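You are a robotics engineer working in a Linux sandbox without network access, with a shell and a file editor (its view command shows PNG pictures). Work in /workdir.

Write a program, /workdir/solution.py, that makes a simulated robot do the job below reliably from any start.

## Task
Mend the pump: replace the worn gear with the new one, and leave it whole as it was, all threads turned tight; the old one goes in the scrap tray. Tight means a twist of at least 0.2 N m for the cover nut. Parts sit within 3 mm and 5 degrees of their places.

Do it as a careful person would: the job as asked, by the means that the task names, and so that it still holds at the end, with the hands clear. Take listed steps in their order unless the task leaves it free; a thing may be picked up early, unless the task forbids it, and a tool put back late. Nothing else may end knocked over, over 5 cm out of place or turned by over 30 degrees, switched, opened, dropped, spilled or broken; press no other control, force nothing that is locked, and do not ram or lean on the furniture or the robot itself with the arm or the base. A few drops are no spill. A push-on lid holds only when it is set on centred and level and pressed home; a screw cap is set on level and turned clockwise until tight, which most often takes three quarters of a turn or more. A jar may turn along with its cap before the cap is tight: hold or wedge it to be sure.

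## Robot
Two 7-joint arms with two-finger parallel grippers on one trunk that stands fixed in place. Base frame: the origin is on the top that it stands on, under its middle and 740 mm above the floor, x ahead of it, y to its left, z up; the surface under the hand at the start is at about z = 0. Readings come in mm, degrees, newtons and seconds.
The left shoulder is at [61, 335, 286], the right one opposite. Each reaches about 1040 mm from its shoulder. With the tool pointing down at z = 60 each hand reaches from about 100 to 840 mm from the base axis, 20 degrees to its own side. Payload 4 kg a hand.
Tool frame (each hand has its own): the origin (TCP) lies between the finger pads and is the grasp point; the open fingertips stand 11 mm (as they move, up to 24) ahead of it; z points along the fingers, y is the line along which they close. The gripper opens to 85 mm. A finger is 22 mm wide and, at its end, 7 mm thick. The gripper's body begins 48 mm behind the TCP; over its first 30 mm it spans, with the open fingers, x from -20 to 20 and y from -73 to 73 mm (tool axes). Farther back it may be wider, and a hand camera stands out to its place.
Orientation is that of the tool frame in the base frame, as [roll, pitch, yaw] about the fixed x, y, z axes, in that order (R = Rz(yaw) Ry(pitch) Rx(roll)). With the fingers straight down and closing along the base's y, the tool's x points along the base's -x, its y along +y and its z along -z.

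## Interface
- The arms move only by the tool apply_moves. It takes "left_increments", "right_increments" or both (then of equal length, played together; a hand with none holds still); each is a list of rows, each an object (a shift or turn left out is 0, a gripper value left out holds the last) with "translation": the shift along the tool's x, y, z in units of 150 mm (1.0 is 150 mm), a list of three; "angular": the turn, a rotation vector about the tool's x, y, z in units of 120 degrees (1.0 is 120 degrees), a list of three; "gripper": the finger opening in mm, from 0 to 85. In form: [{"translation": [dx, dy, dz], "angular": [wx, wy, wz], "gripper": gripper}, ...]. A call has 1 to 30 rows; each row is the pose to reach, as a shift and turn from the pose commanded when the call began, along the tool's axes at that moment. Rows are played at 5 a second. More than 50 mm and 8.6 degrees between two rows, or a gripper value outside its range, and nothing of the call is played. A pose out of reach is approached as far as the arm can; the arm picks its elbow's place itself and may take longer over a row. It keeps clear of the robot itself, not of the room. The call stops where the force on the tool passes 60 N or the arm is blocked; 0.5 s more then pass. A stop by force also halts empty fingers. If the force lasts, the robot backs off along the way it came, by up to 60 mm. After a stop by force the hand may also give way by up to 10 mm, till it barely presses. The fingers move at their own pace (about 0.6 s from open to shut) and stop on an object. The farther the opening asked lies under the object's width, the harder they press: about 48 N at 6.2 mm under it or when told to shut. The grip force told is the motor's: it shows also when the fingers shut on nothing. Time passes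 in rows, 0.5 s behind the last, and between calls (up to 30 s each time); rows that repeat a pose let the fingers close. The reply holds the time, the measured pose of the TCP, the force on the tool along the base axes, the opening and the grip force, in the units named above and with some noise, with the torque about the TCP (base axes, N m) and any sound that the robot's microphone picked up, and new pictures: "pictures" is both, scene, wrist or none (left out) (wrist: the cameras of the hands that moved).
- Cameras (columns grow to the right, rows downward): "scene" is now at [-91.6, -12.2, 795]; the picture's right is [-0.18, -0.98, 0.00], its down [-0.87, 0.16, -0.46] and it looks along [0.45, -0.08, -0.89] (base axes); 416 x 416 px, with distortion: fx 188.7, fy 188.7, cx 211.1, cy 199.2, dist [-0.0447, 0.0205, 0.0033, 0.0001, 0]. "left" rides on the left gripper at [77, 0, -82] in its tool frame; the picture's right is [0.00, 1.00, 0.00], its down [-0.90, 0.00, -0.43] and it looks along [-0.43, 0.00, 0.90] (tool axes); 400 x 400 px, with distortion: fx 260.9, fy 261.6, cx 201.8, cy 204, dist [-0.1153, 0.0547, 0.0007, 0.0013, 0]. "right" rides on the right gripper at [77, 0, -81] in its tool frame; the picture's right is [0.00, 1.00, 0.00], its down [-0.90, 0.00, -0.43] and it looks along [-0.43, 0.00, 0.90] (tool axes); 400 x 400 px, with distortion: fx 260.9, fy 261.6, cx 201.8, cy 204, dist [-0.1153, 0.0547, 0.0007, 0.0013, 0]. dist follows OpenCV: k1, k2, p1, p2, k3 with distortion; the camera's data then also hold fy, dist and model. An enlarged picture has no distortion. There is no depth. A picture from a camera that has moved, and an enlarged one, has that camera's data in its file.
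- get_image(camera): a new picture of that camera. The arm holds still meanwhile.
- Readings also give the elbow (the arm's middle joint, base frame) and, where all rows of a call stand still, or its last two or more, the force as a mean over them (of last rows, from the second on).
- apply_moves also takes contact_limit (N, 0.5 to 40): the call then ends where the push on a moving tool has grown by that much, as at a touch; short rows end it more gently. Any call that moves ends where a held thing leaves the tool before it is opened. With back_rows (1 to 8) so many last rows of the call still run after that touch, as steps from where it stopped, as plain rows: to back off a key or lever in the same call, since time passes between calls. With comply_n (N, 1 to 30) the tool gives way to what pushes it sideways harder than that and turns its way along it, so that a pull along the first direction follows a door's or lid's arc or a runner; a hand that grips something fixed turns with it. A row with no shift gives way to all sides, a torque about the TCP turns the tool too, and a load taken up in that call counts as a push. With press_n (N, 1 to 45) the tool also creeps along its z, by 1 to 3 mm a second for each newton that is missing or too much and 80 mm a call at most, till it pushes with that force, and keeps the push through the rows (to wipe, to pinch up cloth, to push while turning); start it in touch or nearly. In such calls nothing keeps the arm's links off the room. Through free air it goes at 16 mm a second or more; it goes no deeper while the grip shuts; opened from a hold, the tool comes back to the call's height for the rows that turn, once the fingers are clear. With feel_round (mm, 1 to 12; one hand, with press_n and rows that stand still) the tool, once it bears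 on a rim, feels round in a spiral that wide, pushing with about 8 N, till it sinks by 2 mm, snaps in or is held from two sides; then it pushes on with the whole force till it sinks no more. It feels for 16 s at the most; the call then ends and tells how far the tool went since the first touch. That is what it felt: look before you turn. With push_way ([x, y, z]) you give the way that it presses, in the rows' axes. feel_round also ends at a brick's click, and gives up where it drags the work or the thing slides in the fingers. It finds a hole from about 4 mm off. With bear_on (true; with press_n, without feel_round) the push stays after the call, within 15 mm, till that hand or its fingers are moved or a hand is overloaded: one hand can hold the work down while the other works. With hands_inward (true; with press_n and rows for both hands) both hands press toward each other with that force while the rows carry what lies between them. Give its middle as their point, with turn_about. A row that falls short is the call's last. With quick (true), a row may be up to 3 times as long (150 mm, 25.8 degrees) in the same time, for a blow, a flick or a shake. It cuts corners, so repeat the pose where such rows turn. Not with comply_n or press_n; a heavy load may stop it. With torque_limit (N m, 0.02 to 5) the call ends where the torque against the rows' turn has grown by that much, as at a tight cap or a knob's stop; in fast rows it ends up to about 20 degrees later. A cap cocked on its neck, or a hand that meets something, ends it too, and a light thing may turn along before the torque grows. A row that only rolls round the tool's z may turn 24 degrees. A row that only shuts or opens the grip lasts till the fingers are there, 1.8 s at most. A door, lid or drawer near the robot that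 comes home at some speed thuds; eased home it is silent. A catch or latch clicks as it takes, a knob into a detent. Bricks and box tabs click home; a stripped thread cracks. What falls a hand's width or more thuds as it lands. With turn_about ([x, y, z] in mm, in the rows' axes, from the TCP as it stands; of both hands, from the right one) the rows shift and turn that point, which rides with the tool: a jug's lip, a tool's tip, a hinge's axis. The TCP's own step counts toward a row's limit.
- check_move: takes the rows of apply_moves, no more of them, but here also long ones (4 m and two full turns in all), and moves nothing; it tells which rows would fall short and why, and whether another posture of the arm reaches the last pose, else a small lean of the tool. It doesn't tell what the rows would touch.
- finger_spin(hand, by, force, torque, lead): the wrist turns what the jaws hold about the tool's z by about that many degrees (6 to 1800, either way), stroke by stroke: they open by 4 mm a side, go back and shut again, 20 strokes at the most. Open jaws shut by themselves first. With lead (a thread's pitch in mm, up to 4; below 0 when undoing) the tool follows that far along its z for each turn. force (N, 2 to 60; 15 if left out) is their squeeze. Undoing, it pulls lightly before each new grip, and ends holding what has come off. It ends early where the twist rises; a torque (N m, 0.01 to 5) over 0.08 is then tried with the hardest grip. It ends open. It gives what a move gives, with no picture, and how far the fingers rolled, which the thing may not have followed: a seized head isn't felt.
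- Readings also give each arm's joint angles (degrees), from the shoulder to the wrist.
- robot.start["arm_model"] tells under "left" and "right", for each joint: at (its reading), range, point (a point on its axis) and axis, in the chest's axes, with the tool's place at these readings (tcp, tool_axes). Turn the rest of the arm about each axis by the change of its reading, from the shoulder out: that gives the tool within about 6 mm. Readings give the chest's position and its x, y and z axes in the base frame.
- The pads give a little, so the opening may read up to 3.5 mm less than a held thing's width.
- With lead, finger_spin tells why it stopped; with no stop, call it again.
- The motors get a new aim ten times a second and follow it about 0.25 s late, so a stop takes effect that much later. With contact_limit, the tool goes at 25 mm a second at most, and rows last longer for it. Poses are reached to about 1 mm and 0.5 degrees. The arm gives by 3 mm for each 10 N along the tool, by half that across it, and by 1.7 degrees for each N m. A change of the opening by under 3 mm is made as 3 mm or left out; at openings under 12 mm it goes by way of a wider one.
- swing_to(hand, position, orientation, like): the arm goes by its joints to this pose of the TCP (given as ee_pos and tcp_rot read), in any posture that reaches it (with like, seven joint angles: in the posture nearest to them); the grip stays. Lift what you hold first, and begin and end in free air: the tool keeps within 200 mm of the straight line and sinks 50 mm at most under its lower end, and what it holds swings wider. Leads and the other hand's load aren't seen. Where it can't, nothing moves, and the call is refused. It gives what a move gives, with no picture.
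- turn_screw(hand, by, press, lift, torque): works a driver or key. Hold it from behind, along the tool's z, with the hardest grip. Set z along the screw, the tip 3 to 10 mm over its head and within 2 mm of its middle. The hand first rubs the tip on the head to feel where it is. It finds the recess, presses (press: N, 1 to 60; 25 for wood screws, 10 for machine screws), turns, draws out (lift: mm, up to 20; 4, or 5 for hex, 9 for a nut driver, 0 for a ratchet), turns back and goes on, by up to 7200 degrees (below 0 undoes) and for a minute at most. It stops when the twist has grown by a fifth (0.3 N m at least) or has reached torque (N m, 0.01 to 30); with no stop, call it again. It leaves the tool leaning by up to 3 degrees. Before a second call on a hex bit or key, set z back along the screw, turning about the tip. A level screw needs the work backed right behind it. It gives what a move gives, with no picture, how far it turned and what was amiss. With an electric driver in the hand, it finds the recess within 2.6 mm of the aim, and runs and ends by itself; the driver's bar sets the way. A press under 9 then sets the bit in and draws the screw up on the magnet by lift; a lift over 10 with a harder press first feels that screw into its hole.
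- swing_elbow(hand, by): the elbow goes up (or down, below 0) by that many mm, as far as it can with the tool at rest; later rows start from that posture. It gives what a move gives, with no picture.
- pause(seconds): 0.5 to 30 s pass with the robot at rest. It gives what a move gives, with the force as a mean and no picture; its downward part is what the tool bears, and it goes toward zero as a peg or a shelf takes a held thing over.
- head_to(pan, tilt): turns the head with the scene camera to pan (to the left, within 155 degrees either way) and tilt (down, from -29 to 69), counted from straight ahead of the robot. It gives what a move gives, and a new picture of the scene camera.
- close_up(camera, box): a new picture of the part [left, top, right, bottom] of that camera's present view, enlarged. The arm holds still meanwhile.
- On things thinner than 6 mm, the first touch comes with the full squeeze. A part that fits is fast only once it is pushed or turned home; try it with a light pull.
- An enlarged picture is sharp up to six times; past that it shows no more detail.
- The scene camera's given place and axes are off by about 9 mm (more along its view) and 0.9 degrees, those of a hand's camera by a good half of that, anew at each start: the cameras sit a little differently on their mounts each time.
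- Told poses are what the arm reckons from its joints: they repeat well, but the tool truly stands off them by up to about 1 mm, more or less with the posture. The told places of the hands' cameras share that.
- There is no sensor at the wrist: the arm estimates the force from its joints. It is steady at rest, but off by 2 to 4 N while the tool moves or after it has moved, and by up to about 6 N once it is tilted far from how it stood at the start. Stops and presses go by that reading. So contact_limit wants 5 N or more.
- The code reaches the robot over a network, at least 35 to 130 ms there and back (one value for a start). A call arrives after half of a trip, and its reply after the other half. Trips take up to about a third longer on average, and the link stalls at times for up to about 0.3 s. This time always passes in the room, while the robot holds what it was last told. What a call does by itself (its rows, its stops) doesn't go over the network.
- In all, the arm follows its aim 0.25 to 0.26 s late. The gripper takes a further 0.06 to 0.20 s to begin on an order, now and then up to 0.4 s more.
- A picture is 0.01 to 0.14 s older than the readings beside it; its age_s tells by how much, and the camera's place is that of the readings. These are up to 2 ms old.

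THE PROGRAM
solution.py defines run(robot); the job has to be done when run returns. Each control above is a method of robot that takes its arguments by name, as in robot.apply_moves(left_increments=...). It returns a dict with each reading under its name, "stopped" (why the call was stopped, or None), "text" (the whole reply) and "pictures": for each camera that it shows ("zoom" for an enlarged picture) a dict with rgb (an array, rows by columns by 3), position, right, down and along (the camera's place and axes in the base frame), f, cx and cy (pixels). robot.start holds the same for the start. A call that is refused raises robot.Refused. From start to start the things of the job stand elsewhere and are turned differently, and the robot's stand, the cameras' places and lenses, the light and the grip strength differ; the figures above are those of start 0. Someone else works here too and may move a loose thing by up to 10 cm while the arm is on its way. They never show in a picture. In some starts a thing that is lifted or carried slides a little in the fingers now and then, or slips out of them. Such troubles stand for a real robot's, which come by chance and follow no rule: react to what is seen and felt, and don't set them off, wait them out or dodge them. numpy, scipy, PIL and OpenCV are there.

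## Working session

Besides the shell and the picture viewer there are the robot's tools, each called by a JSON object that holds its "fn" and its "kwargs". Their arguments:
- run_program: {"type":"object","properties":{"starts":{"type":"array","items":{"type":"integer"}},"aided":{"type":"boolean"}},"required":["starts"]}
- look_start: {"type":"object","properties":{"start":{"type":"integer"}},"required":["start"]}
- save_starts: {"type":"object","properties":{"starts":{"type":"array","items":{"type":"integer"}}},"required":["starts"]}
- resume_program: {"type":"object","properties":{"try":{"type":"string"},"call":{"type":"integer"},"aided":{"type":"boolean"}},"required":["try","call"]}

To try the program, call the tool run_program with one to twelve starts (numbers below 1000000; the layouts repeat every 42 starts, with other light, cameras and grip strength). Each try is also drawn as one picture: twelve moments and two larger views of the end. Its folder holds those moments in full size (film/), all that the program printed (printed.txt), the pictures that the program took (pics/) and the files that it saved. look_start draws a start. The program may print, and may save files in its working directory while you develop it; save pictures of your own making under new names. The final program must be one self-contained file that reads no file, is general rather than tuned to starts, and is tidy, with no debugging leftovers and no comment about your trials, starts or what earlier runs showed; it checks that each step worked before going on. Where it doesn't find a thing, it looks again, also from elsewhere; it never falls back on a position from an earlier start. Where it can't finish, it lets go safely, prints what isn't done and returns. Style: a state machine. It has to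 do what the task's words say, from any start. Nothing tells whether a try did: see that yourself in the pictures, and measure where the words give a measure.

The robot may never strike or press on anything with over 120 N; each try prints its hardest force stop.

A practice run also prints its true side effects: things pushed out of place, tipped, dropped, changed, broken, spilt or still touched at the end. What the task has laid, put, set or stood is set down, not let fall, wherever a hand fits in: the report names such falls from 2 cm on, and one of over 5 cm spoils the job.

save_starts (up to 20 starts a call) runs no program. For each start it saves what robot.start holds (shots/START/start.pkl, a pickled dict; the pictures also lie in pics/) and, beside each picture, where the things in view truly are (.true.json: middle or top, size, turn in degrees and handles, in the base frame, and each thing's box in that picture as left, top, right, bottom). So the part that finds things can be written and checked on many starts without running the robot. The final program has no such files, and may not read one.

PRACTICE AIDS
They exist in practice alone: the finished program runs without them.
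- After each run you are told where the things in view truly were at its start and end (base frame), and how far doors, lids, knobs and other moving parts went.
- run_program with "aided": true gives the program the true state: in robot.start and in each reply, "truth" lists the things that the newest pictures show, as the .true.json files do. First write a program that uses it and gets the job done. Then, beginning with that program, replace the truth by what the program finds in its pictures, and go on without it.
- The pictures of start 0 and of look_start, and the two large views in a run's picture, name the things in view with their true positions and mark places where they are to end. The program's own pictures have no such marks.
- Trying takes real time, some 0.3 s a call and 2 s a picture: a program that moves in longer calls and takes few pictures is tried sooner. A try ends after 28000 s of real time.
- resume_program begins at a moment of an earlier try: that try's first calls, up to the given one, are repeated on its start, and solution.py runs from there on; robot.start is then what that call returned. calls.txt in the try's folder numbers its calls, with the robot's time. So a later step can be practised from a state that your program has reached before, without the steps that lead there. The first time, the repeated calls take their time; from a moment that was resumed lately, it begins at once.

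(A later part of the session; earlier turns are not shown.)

```bash
cd /workdir; cat src/e_arm.py src/f_parts.py
```

```text
# ---------------------------------------------------------------------------
# The robot
# ---------------------------------------------------------------------------

FINGERS_DOWN = turn(x=180)
UPPER_ARM, FOREARM = 421.0, 314.0
WRIST_SPAN = (252.0, 722.0)
MOST_TWIST, MOST_WRIST_BEND = 160.0, 110.0
ROW_STEP, ROW_TURN, ROW_ROLL, MOST_ROWS = 36.0, 7.5, 23.5, 30
TRAVEL_HEIGHTS = (0.0, 160.0, 220.0, 300.0, 390.0)


class Setback(Exception):
    """A step did not come out as it should."""


class Link:
    """Passes calls to the robot and keeps its newest readings."""

    def __init__(self, robot):
        self.robot, self.start, self.readings = robot, robot.start, dict(robot.start)

    def call(self, name, **arguments):
        try:
            reply = getattr(self.robot, name)(**arguments)
        except self.robot.Refused as refusal:
            raise Setback(f"{name} was refused: {refusal}") from refusal
        self.readings.update(reply)
        return reply


def between(start, goal, share):
    pose = start @ turn(*(share * turn_of(inverse(start) @ goal)))
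    pose[:3, 3] += share * (spot(goal) - spot(start))
    return pose


def rows_between(start, goal, step=ROW_STEP):
    return max(norm(spot(goal) - spot(start)) / step, norm(turn_of(inverse(start) @ goal)) / ROW_TURN)


def line(start, goal, step=ROW_STEP):
    count = int(np.ceil(rows_between(start, goal, step) - 1e-6))
    return [between(start, goal, (k + 1) / count) for k in range(count)]


def raised(pose, height):
    return shift(z=max(0.0, height - pose[2, 3])) @ pose


def lean_of(pose):
    return 180.0 - tilt_of(pose)


class Arm:
    """One arm: where it can go, how it gets there, and what it holds."""

    def __init__(self, link, side):
        self.link, self.side = link, side
        self.outward = 1.0 if side == "left" else -1.0
        first, second = link.start["arm_model"][side]["point"][:2]
        self.shoulder = np.add([*first[:2], second[2]], link.start["chest position"])
        self.aim = self.pose
        self.held, self.hold, self.held_width = None, np.eye(4), 0.0

    def reading(self, name):
        return self.link.readings[f"{self.side}_{name}"]

    @property
    def pose(self):
        pose = shift(*self.reading("ee_pos"))
        pose[:3, :3] = Rotation.from_euler("xyz", self.reading("tcp_rot"), degrees=True).as_matrix()
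        return pose

    @property
    def gap(self):
        return float(self.reading("finger_gap"))

    def polar(self, pose):
        """The wrist's radius and azimuth, the TCP's height, the hand's twist and its two leans."""
        out = place(pose, [0, 0, -WRIST_BEHIND_TOOL]) - self.shoulder
        seen_along = turn(z=-bearing(out)) @ pose
        lean = turn_onto(-UP, seen_along[:3, 2])
        twist = yaw_of(inverse(lean) @ seen_along)
        return np.array([norm(out[:2]), bearing(out), pose[2, 3], twist, *turn_of(lean)[:2]])

    def from_polar(self, radius, azimuth, height, twist, lean_x=0.0, lean_y=0.0):
        pose = (shift(*self.shoulder) @ turn(z=azimuth) @ shift(radius) @ turn(lean_x, lean_y)
                @ turn(z=twist) @ FINGERS_DOWN @ shift(z=WRIST_BEHIND_TOOL))
        pose[2, 3] = height
        return pose

    def twist(self):
        """The present twist, counted the way that the last joint is wound."""
        wound = -self.outward * self.reading("joint angles")[6]
        return wound + wrap(self.polar(self.aim)[3] - wound)

    def in_reach(self, pose):
        out = place(pose, [0, 0, -WRIST_BEHIND_TOOL]) - self.shoulder
        span = norm(out)
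        if not WRIST_SPAN[0] < span < WRIST_SPAN[1]:
            return False
        droop = np.degrees(np.arccos((span ** 2 + FOREARM ** 2 - UPPER_ARM ** 2) / (2 * span * FOREARM)))
        forearm = (turn(z=bearing(out)) @ turn(y=angle_between(out, UP) + droop))[:3, 2]
        return angle_between(forearm, pose[:3, 2]) < MOST_WRIST_BEND and abs(self.polar(pose)[3]) < MOST_TWIST

    def effort(self, pose):
        """A measure of how long the way to a pose is and how awkward the pose."""
        radius, _, _, twist, _, _ = self.polar(pose)
        stretch = max(0.0, 290 - radius, radius - 660)
        return (0.1 * norm(spot(pose) - spot(self.aim)) + 0.2 * abs(twist - self.twist())
                + 0.5 * max(0.0, abs(twist) - 110) + 0.3 * stretch + lean_of(pose))

    def is_clear(self, pose, gap, obstacles, margin, load=()):
        solids = [solid.moved(pose) for solid in [*hand_shape(round(gap)).solids, *load]]
        return all(solid.low[2] > margin and all(solid.clears(other, margin) for other in obstacles)
                   for solid in solids)

    def arc(self, start, goal):
        """Poses from start to goal that go round the shoulder."""
        first, last = self.polar(start), self.polar(goal)
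        first[3] = self.twist()

        def poses(count):
            return [self.from_polar(*values) for values in np.linspace(first, last, count + 1)]

        rough = poses(8)
        return poses(int(np.ceil(8 * max(map(rows_between, rough, rough[1:])) + 1e-6)))[1:]

    def route(self, goal, gap, obstacles):
        """The lowest clear way to the goal, or None."""
        load = self.held.kind.body.solids_at(self.hold) if self.held else ()
        gap = self.gap if self.held else max(gap, self.gap)
        for height in TRAVEL_HEIGHTS:
            start, end = raised(self.aim, height), raised(goal, height)
            poses = self.arc(start, end) + line(end, goal)
            if all(self.is_clear(pose, gap, obstacles, 8.0, load) for pose in poses[::-1]):
                return line(self.aim, start) + poses
        return None

    def rows(self, poses, gap=None):
        rows, last = [], np.zeros(3)
        for pose in poses:
            step = inverse(self.aim) @ pose
            short = turn_of(step)
            long = short * (1 - 360 / max(norm(short), 1e-9))
            last = min((short, long), key=lambda way: norm(way - last))
            rows.append({"translation": (spot(step) / 150).tolist(), "angular": (last / 120).tolist()})
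            if gap is not None:
                rows[-1]["gripper"] = float(gap)
        return {f"{self.side}_increments": rows}

    def can_follow(self, poses):
        few = poses[::-int(np.ceil(len(poses) / MOST_ROWS))][::-1]
        return f"{self.side} hand would fall short" not in self.link.call("check_move", **self.rows(few))

    def play(self, poses, gap=None, **limits):
        """Plays poses as rows; tells why they were cut short, or None."""
        for first in range(0, len(poses), MOST_ROWS):
            some = poses[first:first + MOST_ROWS]
            reply = self.link.call("apply_moves", **self.rows(some, gap), **limits)
            why = reply["stopped"] or ("out of reach" if "out of reach" in reply["text"] else None)
            self.aim = self.pose if why or "press_n" in limits else some[-1]
            self.mind_load(why)
            if why:
                return why
        return None

    def mind_load(self, why):
        part = self.held
        if part:
            part.pose = self.pose @ self.hold
            if self.gap < self.held_width - 5 or "left the tool" in (why or ""):
                self.held, part.sure = None, False
                raise Setback(f"the {part.kind.name} left the fingers")

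    def travel(self, poses, gap=None):
        """Moves through free air."""
        why = self.play(poses or [self.aim], gap)
        if why:
            raise Setback(f"the {self.side} arm fell short: {why}")
        far_off = norm(spot(self.pose) - spot(self.aim)) > 3
        self.aim = between(self.aim, self.pose, 1.0 if far_off else 0.3)

    def slide(self, goal, gap=None):
        self.travel(line(self.aim, goal), gap)

    def feel_to(self, goal, force):
        """Goes straight toward the goal till it touches; tells how far it stayed short."""
        start = self.aim
        way = spot(goal) - spot(start)
        why = self.play(line(start, goal, 6.0), contact_limit=force)
        share = (spot(self.pose) - spot(start)) @ way / max(way @ way, 1e-6)
        if why and "row's line" in why:
            self.aim = between(start, goal, share)
        return (1 - share) * norm(way)

    def rolled(self, angle, rise=0.0):
        """Poses that turn the hand about its own axis, anticlockwise from above, while it rises."""
        count = max(1, int(np.ceil(abs(angle) / ROW_ROLL)))
        return [self.aim @ shift(z=-rise * k / count) @ turn(z=-angle * k / count) for k in range(1, count + 1)]

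    def set_gap(self, gap):
        self.play([self.aim], gap)

    def grip(self, width):
        self.set_gap(0)
        if not width - 4.5 < self.gap < width + 3:
            raise Setback(f"the fingers shut at {self.gap:.0f} mm, not at {width:.0f} mm")

    def take_hold(self, part, width):
        self.grip(width)
        self.held, self.hold, self.held_width = part, inverse(self.pose) @ part.pose, width

    def let_go(self, gap):
        self.held = None
        self.set_gap(gap)


class Camera:
    """The scene camera, or the one on an arm's hand."""

    def __init__(self, link, arm=None):
        self.link, self.arm = link, arm
        self.name = arm.side if arm else "scene"
        self.correction, self.colours = np.eye(4), []
        if arm:
            self.mount = inverse(arm.pose) @ told_pose(link.start["pictures"][arm.side])
            self.calibrated = False

    def view_of(self, picture):
        told, fingers = told_pose(picture), []
        if self.arm:
            told[:3, 3] = place(self.arm.pose, spot(self.mount))
            fingers = hand_shape(round(self.arm.gap)).solids_at(self.arm.pose)[:FINGER_SOLIDS]
        return View(picture, told, self.correction, 3.0 if self.arm else 25.0, np.median(self.colours, 0), fingers)

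    def shoot(self):
        picture = self.link.call("get_image", camera=self.name)["pictures"][self.name]
        self.colours.append(table_colour_in(picture["rgb"]))
        return self.view_of(picture)

    def close_up(self, view, point, radius):
        """An enlarged picture round a point of the present view."""
        size = view.lens.size.min()
        half = int(np.clip(radius * view.pixels_per_mm(point), size / 12, size / 2))
        left, top = np.clip(view.project(point) - half, 0, size - 2 * half).astype(int).tolist()
        reply = self.link.call("close_up", camera=self.name, box=[left, top, left + 2 * half, top + 2 * half])
        return self.view_of(reply["pictures"]["zoom"])


# ---------------------------------------------------------------------------
# The loose things and the ways to grasp them
# ---------------------------------------------------------------------------

@dataclass(frozen=True)
class Grip:
    """A place to hold a thing: its height on the thing's axis, its width, the opening to come with."""
    height: float
    width: float
    opening: float


@dataclass(frozen=True)
class Kind:
    name: str
    shape: Shape
    body: Shape                         # a simpler solid, for silhouettes and clearances
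    tint: Optional[Callable]
    radius: float
    symmetry: float                     # it looks the same after a turn by this angle
    straight: Optional[Grip] = None     # from above its top; the height is the TCP's
    waist: Optional[Grip] = None        # across its widest place, from any side
    seats: tuple = ()                   # the poses at which it may sit on the pump
    rests: tuple = (0,)                 # the tilts at which it stays on the table
    room: tuple = (45, 45)              # half the table that it wants when set aside
    slack: float = 0.6                  # how far its edges may lie from those of its shape


def gear_kind(name, tint):
    return Kind(name, GEAR, TOOTHLESS_GEAR, tint, 26, TOOTH_ANGLE, Grip(51, 12, 30), Grip(18.7, 35, 58),
                seats=tuple(shift(x, 0, GEAR_SEAT) for x in POCKETS), rests=(0, 43, 90, 123), room=(50, 50))


NEW_GEAR, WORN_GEAR = gear_kind("new gear", brass), gear_kind("worn gear", rust)
DRIVE_GEAR = gear_kind("drive gear", None)
COVER_NUT = Kind("cover nut", NUT, NUT, brass, 20, 15, Grip(30, 26.5, 44), Grip(21.7, 26.5, 50),
                 seats=tuple(shift(x, 0, z) for x in STUDS for z in (NUT_SEAT, THREAD_START)), rests=(0, 71, 90))
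PUMP_COVER = Kind("cover", COVER, COVER, None, 66, 180, Grip(32.5, 28, 50),
                  seats=(shift(z=HOUSING_TOP),), room=(76, 52), slack=0.95)
SCRAP_TRAY = Kind("scrap tray", TRAY, TRAY, scarlet, 88, 180, slack=2.2)


class Part:
    """A loose thing: where it was last known to be, and whether that is still to be trusted."""

    def __init__(self, kind):
        self.kind, self.pose, self.sure = kind, None, False
        self.strangers, self.failed_grasps = np.zeros((0, 3)), []

    def seen_at(self, pose):
        """Takes, of the poses that look like this one, the one turned least from the last."""
        spin = 0.0 if self.pose is None else yaw_of(inverse(self.pose) @ pose)
        self.pose, self.sure = pose @ turn(z=wrap(spin, self.kind.symmetry) - spin), True

    @property
    def middle(self):
        return self.kind.body.corners_at(self.pose).mean(0)

    def risk(self, move):
        """The added cost of a grasp that comes near unknown things, or that has failed before."""
        points = np.concatenate([place(inverse(move.touch @ shift(z=-back)), self.strangers) for back in (0, 20, 40)])
        near = sum(solid.holds(points, 5.0).sum() for solid in hand_shape(round(move.gap)).solids)
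        failures = sum(rows_between(move.touch, tool, 3.0) < 3 for tool in self.failed_grasps)
        return min(400.0, 8.0 * near) + 120.0 * failures


@dataclass
class Move:
    """The hand goes through the air to hover, and from there straight to touch."""
    cost: float
    arm: Arm
    hover: np.ndarray
    touch: np.ndarray
    gap: float
    grip: Optional[Grip] = None


HOVER, MOST_LEAN = 80.0, 55.0


def grasp(arm, tool, grip, cost=0.0):
    return Move(cost + arm.effort(tool), arm, tool @ shift(z=-HOVER), tool, grip.opening, grip)


def straight_grasps(arm, part, heading=None):
    """Grasps along the thing's axis; with a heading, the nearer to it or its opposite the better."""
    kind = part.kind
    if tilt_of(part.pose) > 50:
        return []
    first = TOOTH_ANGLE / 2 if kind.symmetry == TOOTH_ANGLE else 0.0
    tools = [part.pose @ shift(z=kind.straight.height) @ turn(z=spin) @ FINGERS_DOWN
             for spin in np.arange(first, 360, kind.symmetry)]
    return [grasp(arm, tool, kind.straight, 0 if heading is None else 3 * abs(wrap(yaw_of(tool) - heading, 180)))
            for tool in tools]


def tool_for_tilt(hold, tilt):
    """The tool's turn, as upright as can be, that gives a held thing this tilt."""
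    axis = (FINGERS_DOWN @ hold)[:3, 2]
    wanted = (turn(z=bearing(axis)) @ turn(y=tilt))[:3, 2]
    return turn_onto(axis, wanted) @ FINGERS_DOWN


def standing_on(level, kind, pose):
    """The pose moved up or down till the thing's lowest corner is on the level."""
    return shift(z=level - kind.body.corners_at(pose)[:, 2].min()) @ pose


def rests_in_reach(kind, hold, width):
    """The tilts at which a held thing can be set down with the hand off the table, as (tilt, tool)."""
    for tilt in kind.rests:
        tool = standing_on(0, kind, tool_for_tilt(hold, tilt) @ hold) @ inverse(hold)
        if lean_of(tool) <= MOST_LEAN and hand_shape(round(width)).corners_at(tool)[:, 2].min() > 1.5:
            yield tilt, tool


def waist_grasps(arm, part, to_right=True):
    """Grasps across the thing from any side; the more upright it can then be set, the better."""
    kind, grip, axis = part.kind, part.kind.waist, part.pose[:3, 2]
    if grip is None:
        return []
    waist, moves = place(part.pose, [0, 0, grip.height]), []
    side = bearing(axis) if tilt_of(part.pose) > 10 else yaw_of(part.pose)
    for way, lean in [(0, 0), *itertools.product(np.arange(0, 360, 18), (12, 20, 28, 36, 44, 52))]:
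        along = -(turn(z=side + way) @ turn(y=lean))[:3, 2]
        across = np.cross(along, axis)
        if norm(across) < 0.15 or abs(across[2]) > 0.35 * norm(across):
            continue
        for closing in (across / norm(across), -across / norm(across)):
            facing = shift(*waist)
            facing[:3, :3] = np.c_[np.cross(closing, along), closing, along]
            for depth, aside in itertools.product((10, 6, 2), (0, 7, -7)):
                tool = facing @ shift(aside, 0, depth - fingertips(grip.width))
                if hand_shape(round(grip.width)).corners_at(tool)[:, 2].min() < 1.5 or not arm.in_reach(tool):
                    continue
                rest = next(rests_in_reach(kind, inverse(tool) @ part.pose, grip.width), None)
                if rest:
                    righting = 2 * rest[0] + lean_of(rest[1]) if to_right else 0
                    moves.append(grasp(arm, tool, grip, righting + 4 * (10 - depth) + 2 * abs(aside)))
    return moves
```

```bash
cd /workdir; cat src/g_cell.py
```

```text
# ---------------------------------------------------------------------------
# The bench: what is known of it, and the skills of looking, taking and putting
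# ---------------------------------------------------------------------------

REST_HEIGHT, ELBOW_ROOM, SIDE_ROOM = 400.0, 260.0, 85.0
GOOD_FIT, TOUCH, PUSH = 0.55, 7.0, 12.0
OVER_PUMP, LOW_LEVEL = 104.0, 15.0


def distance_to_segment(point, a, b):
    point, a, b = point[:2], a[:2], b[:2]
    return norm(a + (b - a) * np.clip((point - a) @ (b - a) / ((b - a) @ (b - a)), 0, 1) - point)


class Bench:
    def __init__(self, robot):
        self.link = Link(robot)
        self.arms = [Arm(self.link, "left"), Arm(self.link, "right")]
        self.scene = Camera(self.link)
        self.cameras = {arm: Camera(self.link, arm) for arm in self.arms}
        self.worker, self.pump, self.leaflet = self.arms[1], None, None
        self.nuts = [Part(COVER_NUT), Part(COVER_NUT)]
        self.cover, self.tray = Part(PUMP_COVER), Part(SCRAP_TRAY)
        self.new_gear, self.worn_gear, self.drive_gear = Part(NEW_GEAR), Part(WORN_GEAR), Part(DRIVE_GEAR)
        self.parts = [*self.nuts, self.cover, self.tray, self.new_gear, self.worn_gear, self.drive_gear]
        self.posts = [Solid.prism(circle(48, *arm.shoulder[:2], 8), 0, 340) for arm in self.arms]
        self.posts.append(Solid.prism(circle(45, corners=8), 0, 400))
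        self.free_ys = [point[1] for arm in self.arms for point in (arm.shoulder, spot(arm.pose))]

    # What stands where

    def other(self, arm):
        return self.arms[1 - self.arms.index(arm)]

    def holder(self, part):
        return next((arm for arm in self.arms if arm.held is part), None)

    def part_solids(self, *without):
        return [solid for part in self.parts if part.pose is not None and part not in without
                for solid in part.kind.body.solids_at(part.pose)]

    def leaflet_solids(self):
        if self.leaflet is None:
            return []
        return [solid for ahead in (0, -30) for solid in LEAFLET.solids_at(self.leaflet @ shift(y=ahead))]

    def solids(self, *without):
        pump = [] if self.pump is None else PUMP.solids_at(self.pump)
        return pump + self.posts + self.leaflet_solids() + self.part_solids(*without)

    def obstacles(self, *without):
        """All that the hands keep off. Far beside where they or any thing have been, there may be a wall."""
        right, left = min(self.free_ys) - SIDE_ROOM, max(self.free_ys) + SIDE_ROOM
        walls = [Solid.prism(rectangle(-2000, 2000, *ys), 0, 2000) for ys in ((-2000, right), (left, 2000))]
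        return self.solids(*without, *(arm.held for arm in self.arms)) + walls

    # Moving

    def rise(self, arm, height):
        top = raised(arm.aim, height)
        if top[2, 3] > arm.aim[2, 3]:
            arm.play(line(arm.aim, top))

    def rest(self, arm, room=lambda pose: 0.0, least=-1.0):
        """Puts the hand high before its shoulder, or farther out if that gives more room than the least."""
        obstacles = self.obstacles()
        poses = [arm.from_polar(radius, arm.outward * azimuth, REST_HEIGHT, 0)
                 for azimuth in range(-10, 91, 10) for radius in (300, 380, 460)]
        goal = max((pose for pose in poses if arm.is_clear(pose, 85, obstacles, 8.0)), key=room, default=poses[0])
        if room(goal) > least:
            high = raised(arm.aim, REST_HEIGHT)
            arm.travel(arm.route(goal, arm.gap, obstacles) or line(arm.aim, high) + arm.arc(high, goal))

    def make_room(self, arm, target):
        """Takes the other hand out of this arm's way to a pose."""
        other, ends = self.other(arm), [spot(target), place(target, [0, 0, -WRIST_BEHIND_TOOL])]

        def room(pose):
            return min(ELBOW_ROOM, *(distance_to_segment(spot(pose), arm.shoulder, end) for end in ends))

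        self.rest(other, room, room(other.aim) + 30 if other.aim[2, 3] > REST_HEIGHT - 30 else -1.0)

    def begin(self, moves, *touched):
        """Goes to the hover pose of the cheapest move that can be made, and gives it; or None."""
        around, beside, refusals = self.obstacles(), self.obstacles(*touched), 0
        for move in sorted(moves, key=lambda move: move.cost):
            arm, last_leg = move.arm, line(move.hover, move.touch, 12.0)
            if not (arm.in_reach(move.hover) and arm.in_reach(move.touch)
                    and all(arm.is_clear(pose, move.gap, beside, 1.0) for pose in last_leg[::-1])
                    and arm.is_clear(move.hover, move.gap, around, 8.0)):
                continue
            route = arm.route(move.hover, move.gap, around)
            if route is None:
                continue
            self.make_room(arm, move.touch)
            if arm.can_follow(route + [move.hover, move.touch]):
                arm.travel(route, None if arm.held else move.gap)
                return move
            refusals += 1
            if refusals > 30:
                break
        return None

    def back_off(self, arm, distance=HOVER):
        arm.slide(arm.aim @ shift(z=-distance))

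    # Looking

    def look_moves(self, arm, point, radius, distance, unlike=(), twists=range(-150, 151, 30)):
        """Poses from which the hand's camera has a ball round the point in view."""
        mount, room = self.cameras[arm].mount, float(np.clip(0.66 - radius / distance, 0.05, 0.42))
        azimuth, hiding = bearing(point - arm.shoulder), self.posts + self.leaflet_solids()
        hiding += [] if self.pump is None or self.over_pump(point) else PUMP.solids_at(self.pump)
        rays = [(0, -room), (room, -0.8 * room), (-room, -0.8 * room)]
        if radius < 50 and not arm.held:
            rays.append((0, 0))
        moves = []
        for twist, lean, (x, y) in itertools.product(twists, (0, 15, -15, 30, -30, -45), rays):
            facing = turn(z=azimuth) @ turn(y=lean) @ turn(z=twist) @ FINGERS_DOWN
            ray = (facing @ mount)[:3, :3] @ [x, y, 1] / norm([x, y, 1])
            eye, slant = point - distance * ray, angle_between(-ray, UP)
            if (slant < 55 and all(angle_between(ray, point - view.eye) > 30 for view in unlike)
                    and not any(solid.hides(point[None], eye, skin=-8.0)[0] for solid in hiding)):
                tool = shift(*(eye - place(facing, spot(mount)))) @ facing
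                cost = arm.effort(tool) + 0.6 * slant + 60 * (arm is not self.worker)
                moves.append(Move(cost, arm, tool, tool, 85))
        return moves

    def look_at(self, point, radius, unlike=(), arms=None):
        """Brings a hand's camera over a point; gives the camera and its view."""
        arms = arms or [arm for arm in self.arms if not self.other(arm).held]
        for distance in (170 + 1.1 * radius, 260 + 1.1 * radius):
            move = self.begin([move for arm in arms for move in self.look_moves(arm, point, radius, distance, unlike)])
            if move:
                camera = self.cameras[move.arm]
                if not camera.calibrated:
                    self.calibrate(move.arm)
                    return self.look_at(point, radius, unlike, [move.arm])
                return camera, camera.shoot()
        raise Setback("no hand can look at the place")

    def over_pump(self, point):
        x, y, _ = place(inverse(self.pump), point)
        return PLATE[0, 0] - 12 < x < PLATE[2, 0] + 12 and PLATE[0, 1] - 12 < y < PLATE[2, 1] + 12

    def calibrate(self, arm):
        """Finds how the hand's camera sits on its mount, and the pump's pose, from views all round it."""
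        camera, middle = self.cameras[arm], place(self.pump, [0, -10, 25])
        camera.calibrated, views, poses = True, [], []
        shape, on_pump = Shape(1).add(PUMP, np.eye(4)), [part for part in self.parts if self.is_seated(part)]
        for part in on_pump:
            shape.add(part.kind.shape, inverse(self.pump) @ part.pose)
        sense = -1 if arm.twist() > 0 else 1
        for twist, distance in ((-120, 270), (0, 230), (120, 270)):
            twists = sense * twist + np.array([0, -25, 25])
            if not self.begin(self.look_moves(arm, middle, 105, distance, views[-1:], twists)
                              + self.look_moves(arm, middle, 105, distance + 70, views[-1:], twists)):
                continue
            view = camera.close_up(camera.shoot(), middle, 135)
            pose, share = find_afloat(shape, view, self.pump)
            if share > GOOD_FIT + 0.15:
                views.append(view)
                poses.append(pose)
        if len(views) < 2:
            camera.calibrated = arm is not self.worker
            raise Setback("the pump is not to be seen well from two sides")
        numbers = mounting(views, poses)
        camera.correction = nudge(numbers[:6])
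        if arm is self.worker:
            self.move_pump(flat_pose(*numbers[6:]))

    def move_pump(self, pose):
        """Takes a better pose for the pump, and for the parts that sit on it."""
        for part in self.parts:
            if self.is_seated(part):
                part.pose = pose @ inverse(self.pump) @ part.pose
        self.pump = pose

    def is_seated(self, part):
        return (part.sure and not self.holder(part) and self.over_pump(part.middle)
                and part.pose[2, 3] > 20 and tilt_of(part.pose) < 5)

    def refit_pump(self, view):
        pose, share = fit_pose(PUMP, [view], self.pump, on_table(2, 1), FINE_REACHES, self.part_solids())
        if share > GOOD_FIT:
            self.move_pump(pose)

    def best_fit(self, part, views, seeds, spread, reaches):
        """The best pose refined from the seeds, with its merit from 0 to 1."""
        kind, others = part.kind, self.solids(part)
        spins = (0, 12, -12) if kind.symmetry == TOOTH_ANGLE else (0,)
        reaches = np.maximum(reaches, kind.slack)
        fits = [fit_pose(kind.shape, views, seed @ turn(z=spin), spread, reaches, others)
                for seed in seeds for spin in spins]
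        return max(((pose, share * coloured(kind, views, pose, others)) for pose, share in fits
                    if kind.body.corners_at(pose)[:, 2].min() > -3.5), key=lambda fit: fit[1], default=(None, 0.0))

    def check(self, arm, part):
        """Looks whether a thing is where it is thought to be, and corrects its pose."""
        camera = self.cameras[arm]
        view = camera.shoot()
        if self.over_pump(part.middle):
            self.refit_pump(view)
        view = camera.close_up(view, part.middle, 1.35 * part.kind.radius)
        seed, spread = part.pose, [3, 3, 0.5, 1, 1, 6]
        if tilt_of(seed) < 1.5:
            seed, spread = flat_pose(*seed[:2, 3], yaw_of(seed), seed[2, 3]), on_table(3, 6)
        pose, merit = self.best_fit(part, [view], [seed], spread, COARSE_REACHES[1:])
        part.sure = merit > GOOD_FIT
        if part.sure:
            part.pose = pose
        return part.sure

    def check_hold(self, arm):
        """Measures how the held thing sits in the fingers."""
        camera, part = self.cameras[arm], arm.held
        view = camera.shoot()
        self.refit_pump(view)
        view = camera.close_up(view, part.middle, part.kind.radius + 12)
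        pose, merit = self.best_fit(part, [view], [part.pose], [1.5, 1.5, 1, 2, 2, 4], FINE_REACHES)
        if merit < GOOD_FIT + 0.15:
            slid = [arm.pose @ shift(x, 0, z) @ turn(y=pitch) @ arm.hold
                    for x, z, pitch in itertools.product((-4, 0, 4), (0, 5, 10), (-8, 0, 8))]
            pose, merit = max((pose, merit), self.best_fit(part, [view], slid, [3, 3, 3, 5, 5, 6], FINE_REACHES),
                              key=lambda fit: fit[1])
        if merit < GOOD_FIT - 0.1:
            raise Setback(f"the {part.kind.name} is not seen well in the fingers")
        part.pose, arm.hold = pose, inverse(arm.pose) @ pose

    # Finding

    def scene_views(self):
        """Enlarged pictures of the bench, with the head turned this way and that."""
        for pan in (0, 50, -50):
            self.link.call("head_to", pan=pan, tilt=62)
            view = self.scene.shoot()
            for point in ([230, 190, 0], [230, -190, 0], [620, -190, 0], [620, 190, 0], [200, -520, 0], [200, 520, 0]):
                point = np.array(point, float)
                if view.lens.shows(view.project(point)):
                    yield self.scene.close_up(view, point, 300)

    def search_views(self, part):
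        """Views in which a thing may be, the likeliest first."""
        def hand_view(point, radius):
            try:
                level = HOUSING_TOP if self.over_pump(point) else LOW_LEVEL
                yield self.look_at(np.array([*point[:2], level]), radius)[1]
            except Setback:
                return

        if part.pose is not None:
            yield from hand_view(part.middle, 70)
        for arm in self.arms:
            self.rest(arm)
        yield from itertools.islice(self.scene_views(), 6)
        for point in (spot(self.pump), *(arm.shoulder * [1, k, 0] + [x, 0, 0] for arm in self.arms
                                         for x, k in ((110, 0.55), (200, 1.0), (420, 0.5)))):
            yield from hand_view(point, 170)
        yield from self.scene_views()

    def sightings(self, part, view):
        """Points at which the thing seems to be in a view."""
        kind = part.kind
        if kind is PUMP_COVER:
            middle = view.on_level(view.lens.size * [0.5, 0.4], 0)
            reach = min(0.5 * view.lens.size[0] / view.pixels_per_mm(middle), 260)
            poses = [flat_pose(*middle[:2], yaw) for yaw in range(0, 180, 6)]
            found = sweep(COVER, view, poses, reach, max(4.0, reach / 40))
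            points = [spot(pose) + 10 * UP for score, pose in found if score > 0.2 and not self.over_pump(spot(pose))]
            return points + [place(self.pump, [0, 0, 60])] * bool(view.sees(spot(self.pump)[None], [])[0])
        return [point for point, _ in self.blobs_of(part, view)]

    def blobs_of(self, part, view):
        least, most = (1500, 40000) if part.kind is SCRAP_TRAY else (130, 3200)
        known = [solid for other in (*self.nuts, self.new_gear) if other is not part and other.sure
                 for solid in other.kind.body.solids_at(other.pose)]
        if part.pose is None and self.pump is not None:
            known += PUMP.solids_at(self.pump) + COVER.solids_at(self.cover.pose)
        found = blobs(view, part.kind.tint, LOW_LEVEL, least, most, known + self.leaflet_solids()[:1])
        return [(self.likeliest_point(view, point), mask) for point, mask in found]

    def likeliest_point(self, view, point):
        """The point of the same ray at the pump's height if that is over the pump, else the point itself."""
        high = view.on_level(view.project(point), HOUSING_TOP)
        return high if self.pump is not None and self.over_pump(high) else point

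    def measure(self, part, point):
        """Finds a thing's pose near a point from two sides; tells whether it is there."""
        kind, wide_views, views = part.kind, [], []
        self.free_ys += [point[1] - kind.radius, point[1] + kind.radius]
        for _ in range(2):
            camera, view = self.look_at(point, kind.radius + 25, views)
            if kind.tint:
                point = min(self.sightings(part, view), default=None,
                            key=lambda seen: norm(view.project(seen) - view.project(point)))
                if point is None:
                    return False
            wide_views.append(view)
            views.append(camera.close_up(view, point, 1.4 * kind.radius + 10))
        pose, merit = self.pose_in(part, views, point)
        if merit > GOOD_FIT:
            part.seen_at(pose)
            part.strangers = strangers(wide_views, part.middle, kind.radius, self.solids())
        return merit > GOOD_FIT

    def pose_in(self, part, views, point):
        """The pose of a thing that may lie any way, from two views of it."""
        kind, spread = part.kind, [4, 4, 3, 6, 6, 10]
        if kind.waist:
            found = [self.blobs_of(part, view) for view in views]
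            if not all(found):
                return None, 0.0
            seeds = lying_poses(kind, views, [min(some, key=lambda blob: norm(blob[0] - point))[1] for some in found])
        else:
            levels = (0, HOUSING_TOP, STUD_TOP - 6) if kind is PUMP_COVER and self.over_pump(point) else (0,)
            seeds = [pose for z in levels for _, pose in sweep(
                kind.shape, views[0], [flat_pose(*point[:2], yaw, z) for yaw in range(0, 180, 4)], 45, 3)]
            spread = spread if len(levels) > 1 else on_table(5, 5)
        likely = [self.pump @ seat for seat in kind.seats] + ([] if part.pose is None else [part.pose])
        likely = [pose for pose in likely if norm((spot(pose) - point)[:2]) < 60]
        pose, merit = self.best_fit(part, views, seeds + likely, spread, COARSE_REACHES)
        if merit < GOOD_FIT + 0.1:
            ways = [depth * view.ray(view.project(point)) for view in views for depth in (-9, 9)]
            deeper = self.best_fit(part, views, [shift(*way) @ seed for seed in seeds for way in ways], spread,
                                   COARSE_REACHES)
            pose, merit = max((pose, merit), deeper, key=lambda fit: fit[1])
        if merit > GOOD_FIT and tilt_of(pose) < 6 and abs(pose[2, 3]) < 3:
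            return self.best_fit(part, views, [flat_pose(*pose[:2, 3], yaw_of(pose))], on_table(2, 4), FINE_REACHES)
        return pose, merit

    def locate(self, part):
        """Makes sure where a thing is, searching wider and wider."""
        if part.sure:
            return
        tried, expected = [], spot(self.pump) if part.pose is None else part.middle
        for view in self.search_views(part):
            for point in sorted(self.sightings(part, view), key=lambda point: norm(point - expected))[:3]:
                if sum(norm(point - other) < 30 for other in tried) < 2:
                    tried.append(point)
                    try:
                        if self.measure(part, point):
                            return
                    except Setback:
                        continue
        raise Setback(f"the {part.kind.name} is not to be found")

    def free_spot(self, part, arms):
        """A bare place on the table near the pump that these arms can reach from above."""
        x, y = part.kind.room
        room, obstacles = Solid.prism(rectangle(-x, x, -y, y), 0, 100), self.obstacles(part)

        def cost(pose):
            radii = [norm((spot(pose) - arm.shoulder)[:2]) for arm in arms]
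            return (norm(spot(pose) - spot(self.pump)) + 0.5 * norm(spot(pose) - part.middle)
                    + sum(2 * max(0.0, 320 - radius, radius - 600) for radius in radii))

        def usable(pose):
            hands = [pose @ shift(z=35) @ turn(z=yaw) @ FINGERS_DOWN for yaw in (0, 180)]
            return all(room.moved(pose).clears(other, 0) for other in obstacles) and all(
                any(arm.in_reach(hand) and arm.is_clear(hand, 60, obstacles, 8.0) for hand in hands) for arm in arms)

        spots = filter(usable, sorted((self.pump @ shift(*point) for point in grid(330, 330, 15)), key=cost))
        spots, corners = list(itertools.islice(spots, 150)), grid(x, y, 4)
        for _ in range(8):
            if not spots:
                break
            _, view = self.look_at(spot(spots[0]), np.hypot(x, y) + 10)
            solids, unevenness = self.solids(), clutter(view)
            for k, pose in enumerate(list(spots)):
                points = place(pose, corners)
                seen = view.sees(points, solids)
                if seen.mean() > (0.6 if k == 0 else 0.9):
                    if sample(unevenness, view.project(points[seen])).max() < 1:
                        return pose
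                elif k > 0:
                    continue
                spots = [other for other in spots if other is not pose]
        raise Setback(f"there is no free place for the {part.kind.name}")

    # Taking and putting

    def take(self, part, moves):
        """Takes a thing by the best of these grasps and lifts it; gives the arm, or None if none will do."""
        move = self.begin([replace(move, cost=move.cost + part.risk(move)) for move in moves], part)
        if move is None:
            return None
        arm, before = move.arm, part.pose
        if not self.cameras[arm].calibrated:
            self.calibrate(arm)
            return self.take(part, moves)
        if not self.check(arm, part):
            raise Setback(f"the {part.kind.name} is no longer where it was")
        waist = [0, 0, move.grip.height]
        touch = shift(*(place(part.pose, waist) - place(before, waist))) @ move.touch
        part.sure = False
        part.failed_grasps.append(touch)
        arm.slide(touch @ shift(z=-45))
        if arm.feel_to(touch, PUSH) > 3.5:
            raise Setback(f"the fingers met something on the way to the {part.kind.name}")
        arm.take_hold(part, move.grip.width)
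        self.lift(arm)
        part.failed_grasps = []
        return arm

    def lift(self, arm):
        """Draws the held thing up, gently for as long as it may still be caught."""
        seated = self.over_pump(arm.held.middle)
        if seated and arm.feel_to(shift(z=32) @ arm.aim, 25) > 4:
            raise Setback(f"the {arm.held.kind.name} does not come off")
        arm.slide(shift(z=max(5.0, (OVER_PUMP if seated else 55) - arm.held.pose[2, 3])) @ arm.aim)

    def carry_over(self, arm, tools, point, level, height):
        """Carries the held thing over a point, turned as the best of these (cost, tool) pairs turns it."""
        kind, moves = arm.held.kind, []
        for cost, tool in tools:
            pose = standing_on(level, kind, tool @ arm.hold)
            touch = shift(*(point - kind.body.corners_at(pose).mean(0))[:2]) @ pose @ inverse(arm.hold)
            moves.append(Move(cost + arm.effort(touch), arm, shift(z=height) @ touch, touch, arm.held_width + 18))
        return self.begin(moves)

    def lower(self, move):
        """Lowers the held thing till it bears, lets go and backs off."""
        arm, part, below = move.arm, move.arm.held, shift(z=-8) @ move.touch
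        arm.slide(shift(z=25) @ move.touch)
        if arm.feel_to(below, TOUCH) > 12 and arm.feel_to(below, PUSH) > 24:
            raise Setback(f"the {part.kind.name} met something on its way down")
        arm.let_go(move.gap)
        part.pose, part.sure = move.touch @ arm.hold, False
        self.back_off(arm)

    def set_down(self, arm, pose):
        """Sets the held thing on a free spot, as upright as the grasp allows."""
        part, tools = arm.held, []
        for tilt, tool in rests_in_reach(part.kind, arm.hold, arm.held_width):
            square = yaw_of(pose) - yaw_of(tool @ arm.hold)
            yaws = square + np.arange(0, 360, 180 if part.kind is PUMP_COVER else 20)
            tools += [(3 * tilt, turn(z=yaw) @ tool) for yaw in yaws]
        move = self.carry_over(arm, tools, spot(pose), 0, 55)
        if move is None:
            raise Setback(f"the {part.kind.name} cannot be brought to the free place")
        self.lower(move)
        if tilt_of(part.pose) < 5:
            self.check(arm, part)

    def grasps(self, arm, part, to_right=True):
        heading = yaw_of(self.pump) if self.is_seated(part) else None
        straight = [move for move in straight_grasps(arm, part, heading) if arm.in_reach(move.touch)]
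        waist = [] if self.is_seated(part) else waist_grasps(arm, part, to_right)
        for move in waist:
            move.cost += 100
        return straight + waist

    def set_aside(self, part, receiver):
        """Brings a thing to a free spot that the receiving arm reaches."""
        arm = self.holder(part)
        if arm:
            return self.set_down(arm, self.free_spot(part, {arm, receiver}))
        self.locate(part)
        for arm in (self.worker, self.other(self.worker)):
            if self.grasps(arm, part):
                pose = self.free_spot(part, {arm, receiver})
                if self.take(part, self.grasps(arm, part)):
                    return self.set_down(arm, pose)
        part.sure = False
        raise Setback(f"no hand can take the {part.kind.name}")

    def put_in_tray(self, arm):
        """Sets the held thing into the tray; tells whether this arm gets there."""
        for _ in range(3):
            self.locate(self.tray)
            way = spot(self.tray.pose) - arm.shoulder
            tools = [(0, turn(z=bearing(way)) @ turn(y=lean) @ turn(z=twist) @ FINGERS_DOWN)
                     for lean in range(-40, 41, 8) for twist in range(-150, 151, 30)]
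            move = self.carry_over(arm, tools, spot(self.tray.pose), TRAY_FLOOR, 42)
            if move is None:
                return False
            before = spot(self.tray.pose)
            if self.check(arm, self.tray) and norm(spot(self.tray.pose) - before) < 8:
                self.lower(move)
                return True
        raise Setback("the tray does not stay where it is seen")

    def tray_holds_something(self):
        camera, view = self.look_at(self.tray.middle, self.tray.kind.radius)
        if not self.check(camera.arm, self.tray):
            raise Setback("the tray is no longer where it was")
        floor = place(self.tray.pose, grid(*np.subtract(TRAY_INSIDE, 6), 2) + (TRAY_FLOOR + 3) * UP)
        floor = floor[view.sees(floor, TRAY.solids_at(self.tray.pose)[1:])]
        return 4 * (1 - sample(scarlet(view), view.project(floor))).sum() > 300

    def is_in_tray(self, part):
        x, y, z = place(inverse(self.tray.pose), part.middle)
        return abs(x) < TRAY_INSIDE[0] and abs(y) < TRAY_INSIDE[1] and z < TRAY_RIM

    # Fitting

    def sits_at(self, part, seat, height_play=2.5, side_play=5.0):
        x, y, z = spot(inverse(self.pump @ seat) @ part.pose)
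        return part.sure and np.hypot(x, y) < side_play and -5 < z < height_play and tilt_of(part.pose) < 5

    def recheck(self, part):
        camera, _ = self.look_at(part.middle, part.kind.radius + 25)
        return self.check(camera.arm, part)

    def insert(self, arm, seat, entry):
        """Puts the held part down to its seat on the pump; it first meets the pump at the entry's height."""
        part, along = arm.held, yaw_of(self.pump)

        def tools():
            return [self.pump @ seat @ turn(z=spin) @ inverse(arm.hold)
                    for spin in np.arange(0, 360, part.kind.symmetry)]

        def above(tool, height):
            return shift(z=height - seat[2, 3]) @ tool

        def cost(tool):
            reversed_cover = part is self.cover and abs(wrap(yaw_of(tool @ arm.hold) - along)) > 90
            return arm.effort(tool) + 3 * abs(wrap(yaw_of(tool) - along, 180)) + 500 * reversed_cover

        if not self.begin([Move(cost(tool), arm, above(tool, OVER_PUMP), tool, part.kind.straight.opening)
                           for tool in tools()]):
            raise Setback(f"the {part.kind.name} cannot be brought over the pump")
        for _ in range(3):
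            self.check_hold(arm)
            tool = min(tools(), key=lambda tool: norm(turn_of(inverse(arm.aim) @ tool)))
            aligned = above(tool, OVER_PUMP - 8)
            arm.travel(line(arm.aim, aligned) + line(aligned, above(tool, entry + 6)))
            if self.push_home(arm, tool):
                arm.let_go(part.kind.straight.opening)
                part.pose = tool @ arm.hold
                self.back_off(arm)
                part.sure = self.check(arm, part) and self.sits_at(part, seat, side_play=2.0)
                return
            self.lift(arm)
        raise Setback(f"the {part.kind.name} does not go home")

    def push_home(self, arm, tool):
        def home():
            return arm.pose[2, 3] < tool[2, 3] + 3.5

        def down():
            return (-arm.aim[2, :3]).tolist()

        arm.feel_to(shift(z=-7) @ tool, PUSH)
        if not home() and arm.held.kind.symmetry == TOOTH_ANGLE:
            part = arm.held.pose
            rocking = [part @ turn(z=angle) @ inverse(part) @ arm.aim for angle in
                       (2, 4, 6, 8, 10, 5, 0, -2, -4, -6, -8, -10, -5, 0)]
            arm.play(rocking, press_n=6, push_way=down())
        if not home():
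            arm.play([arm.aim] * 2, press_n=10, feel_round=3, push_way=down())
        return home()
```

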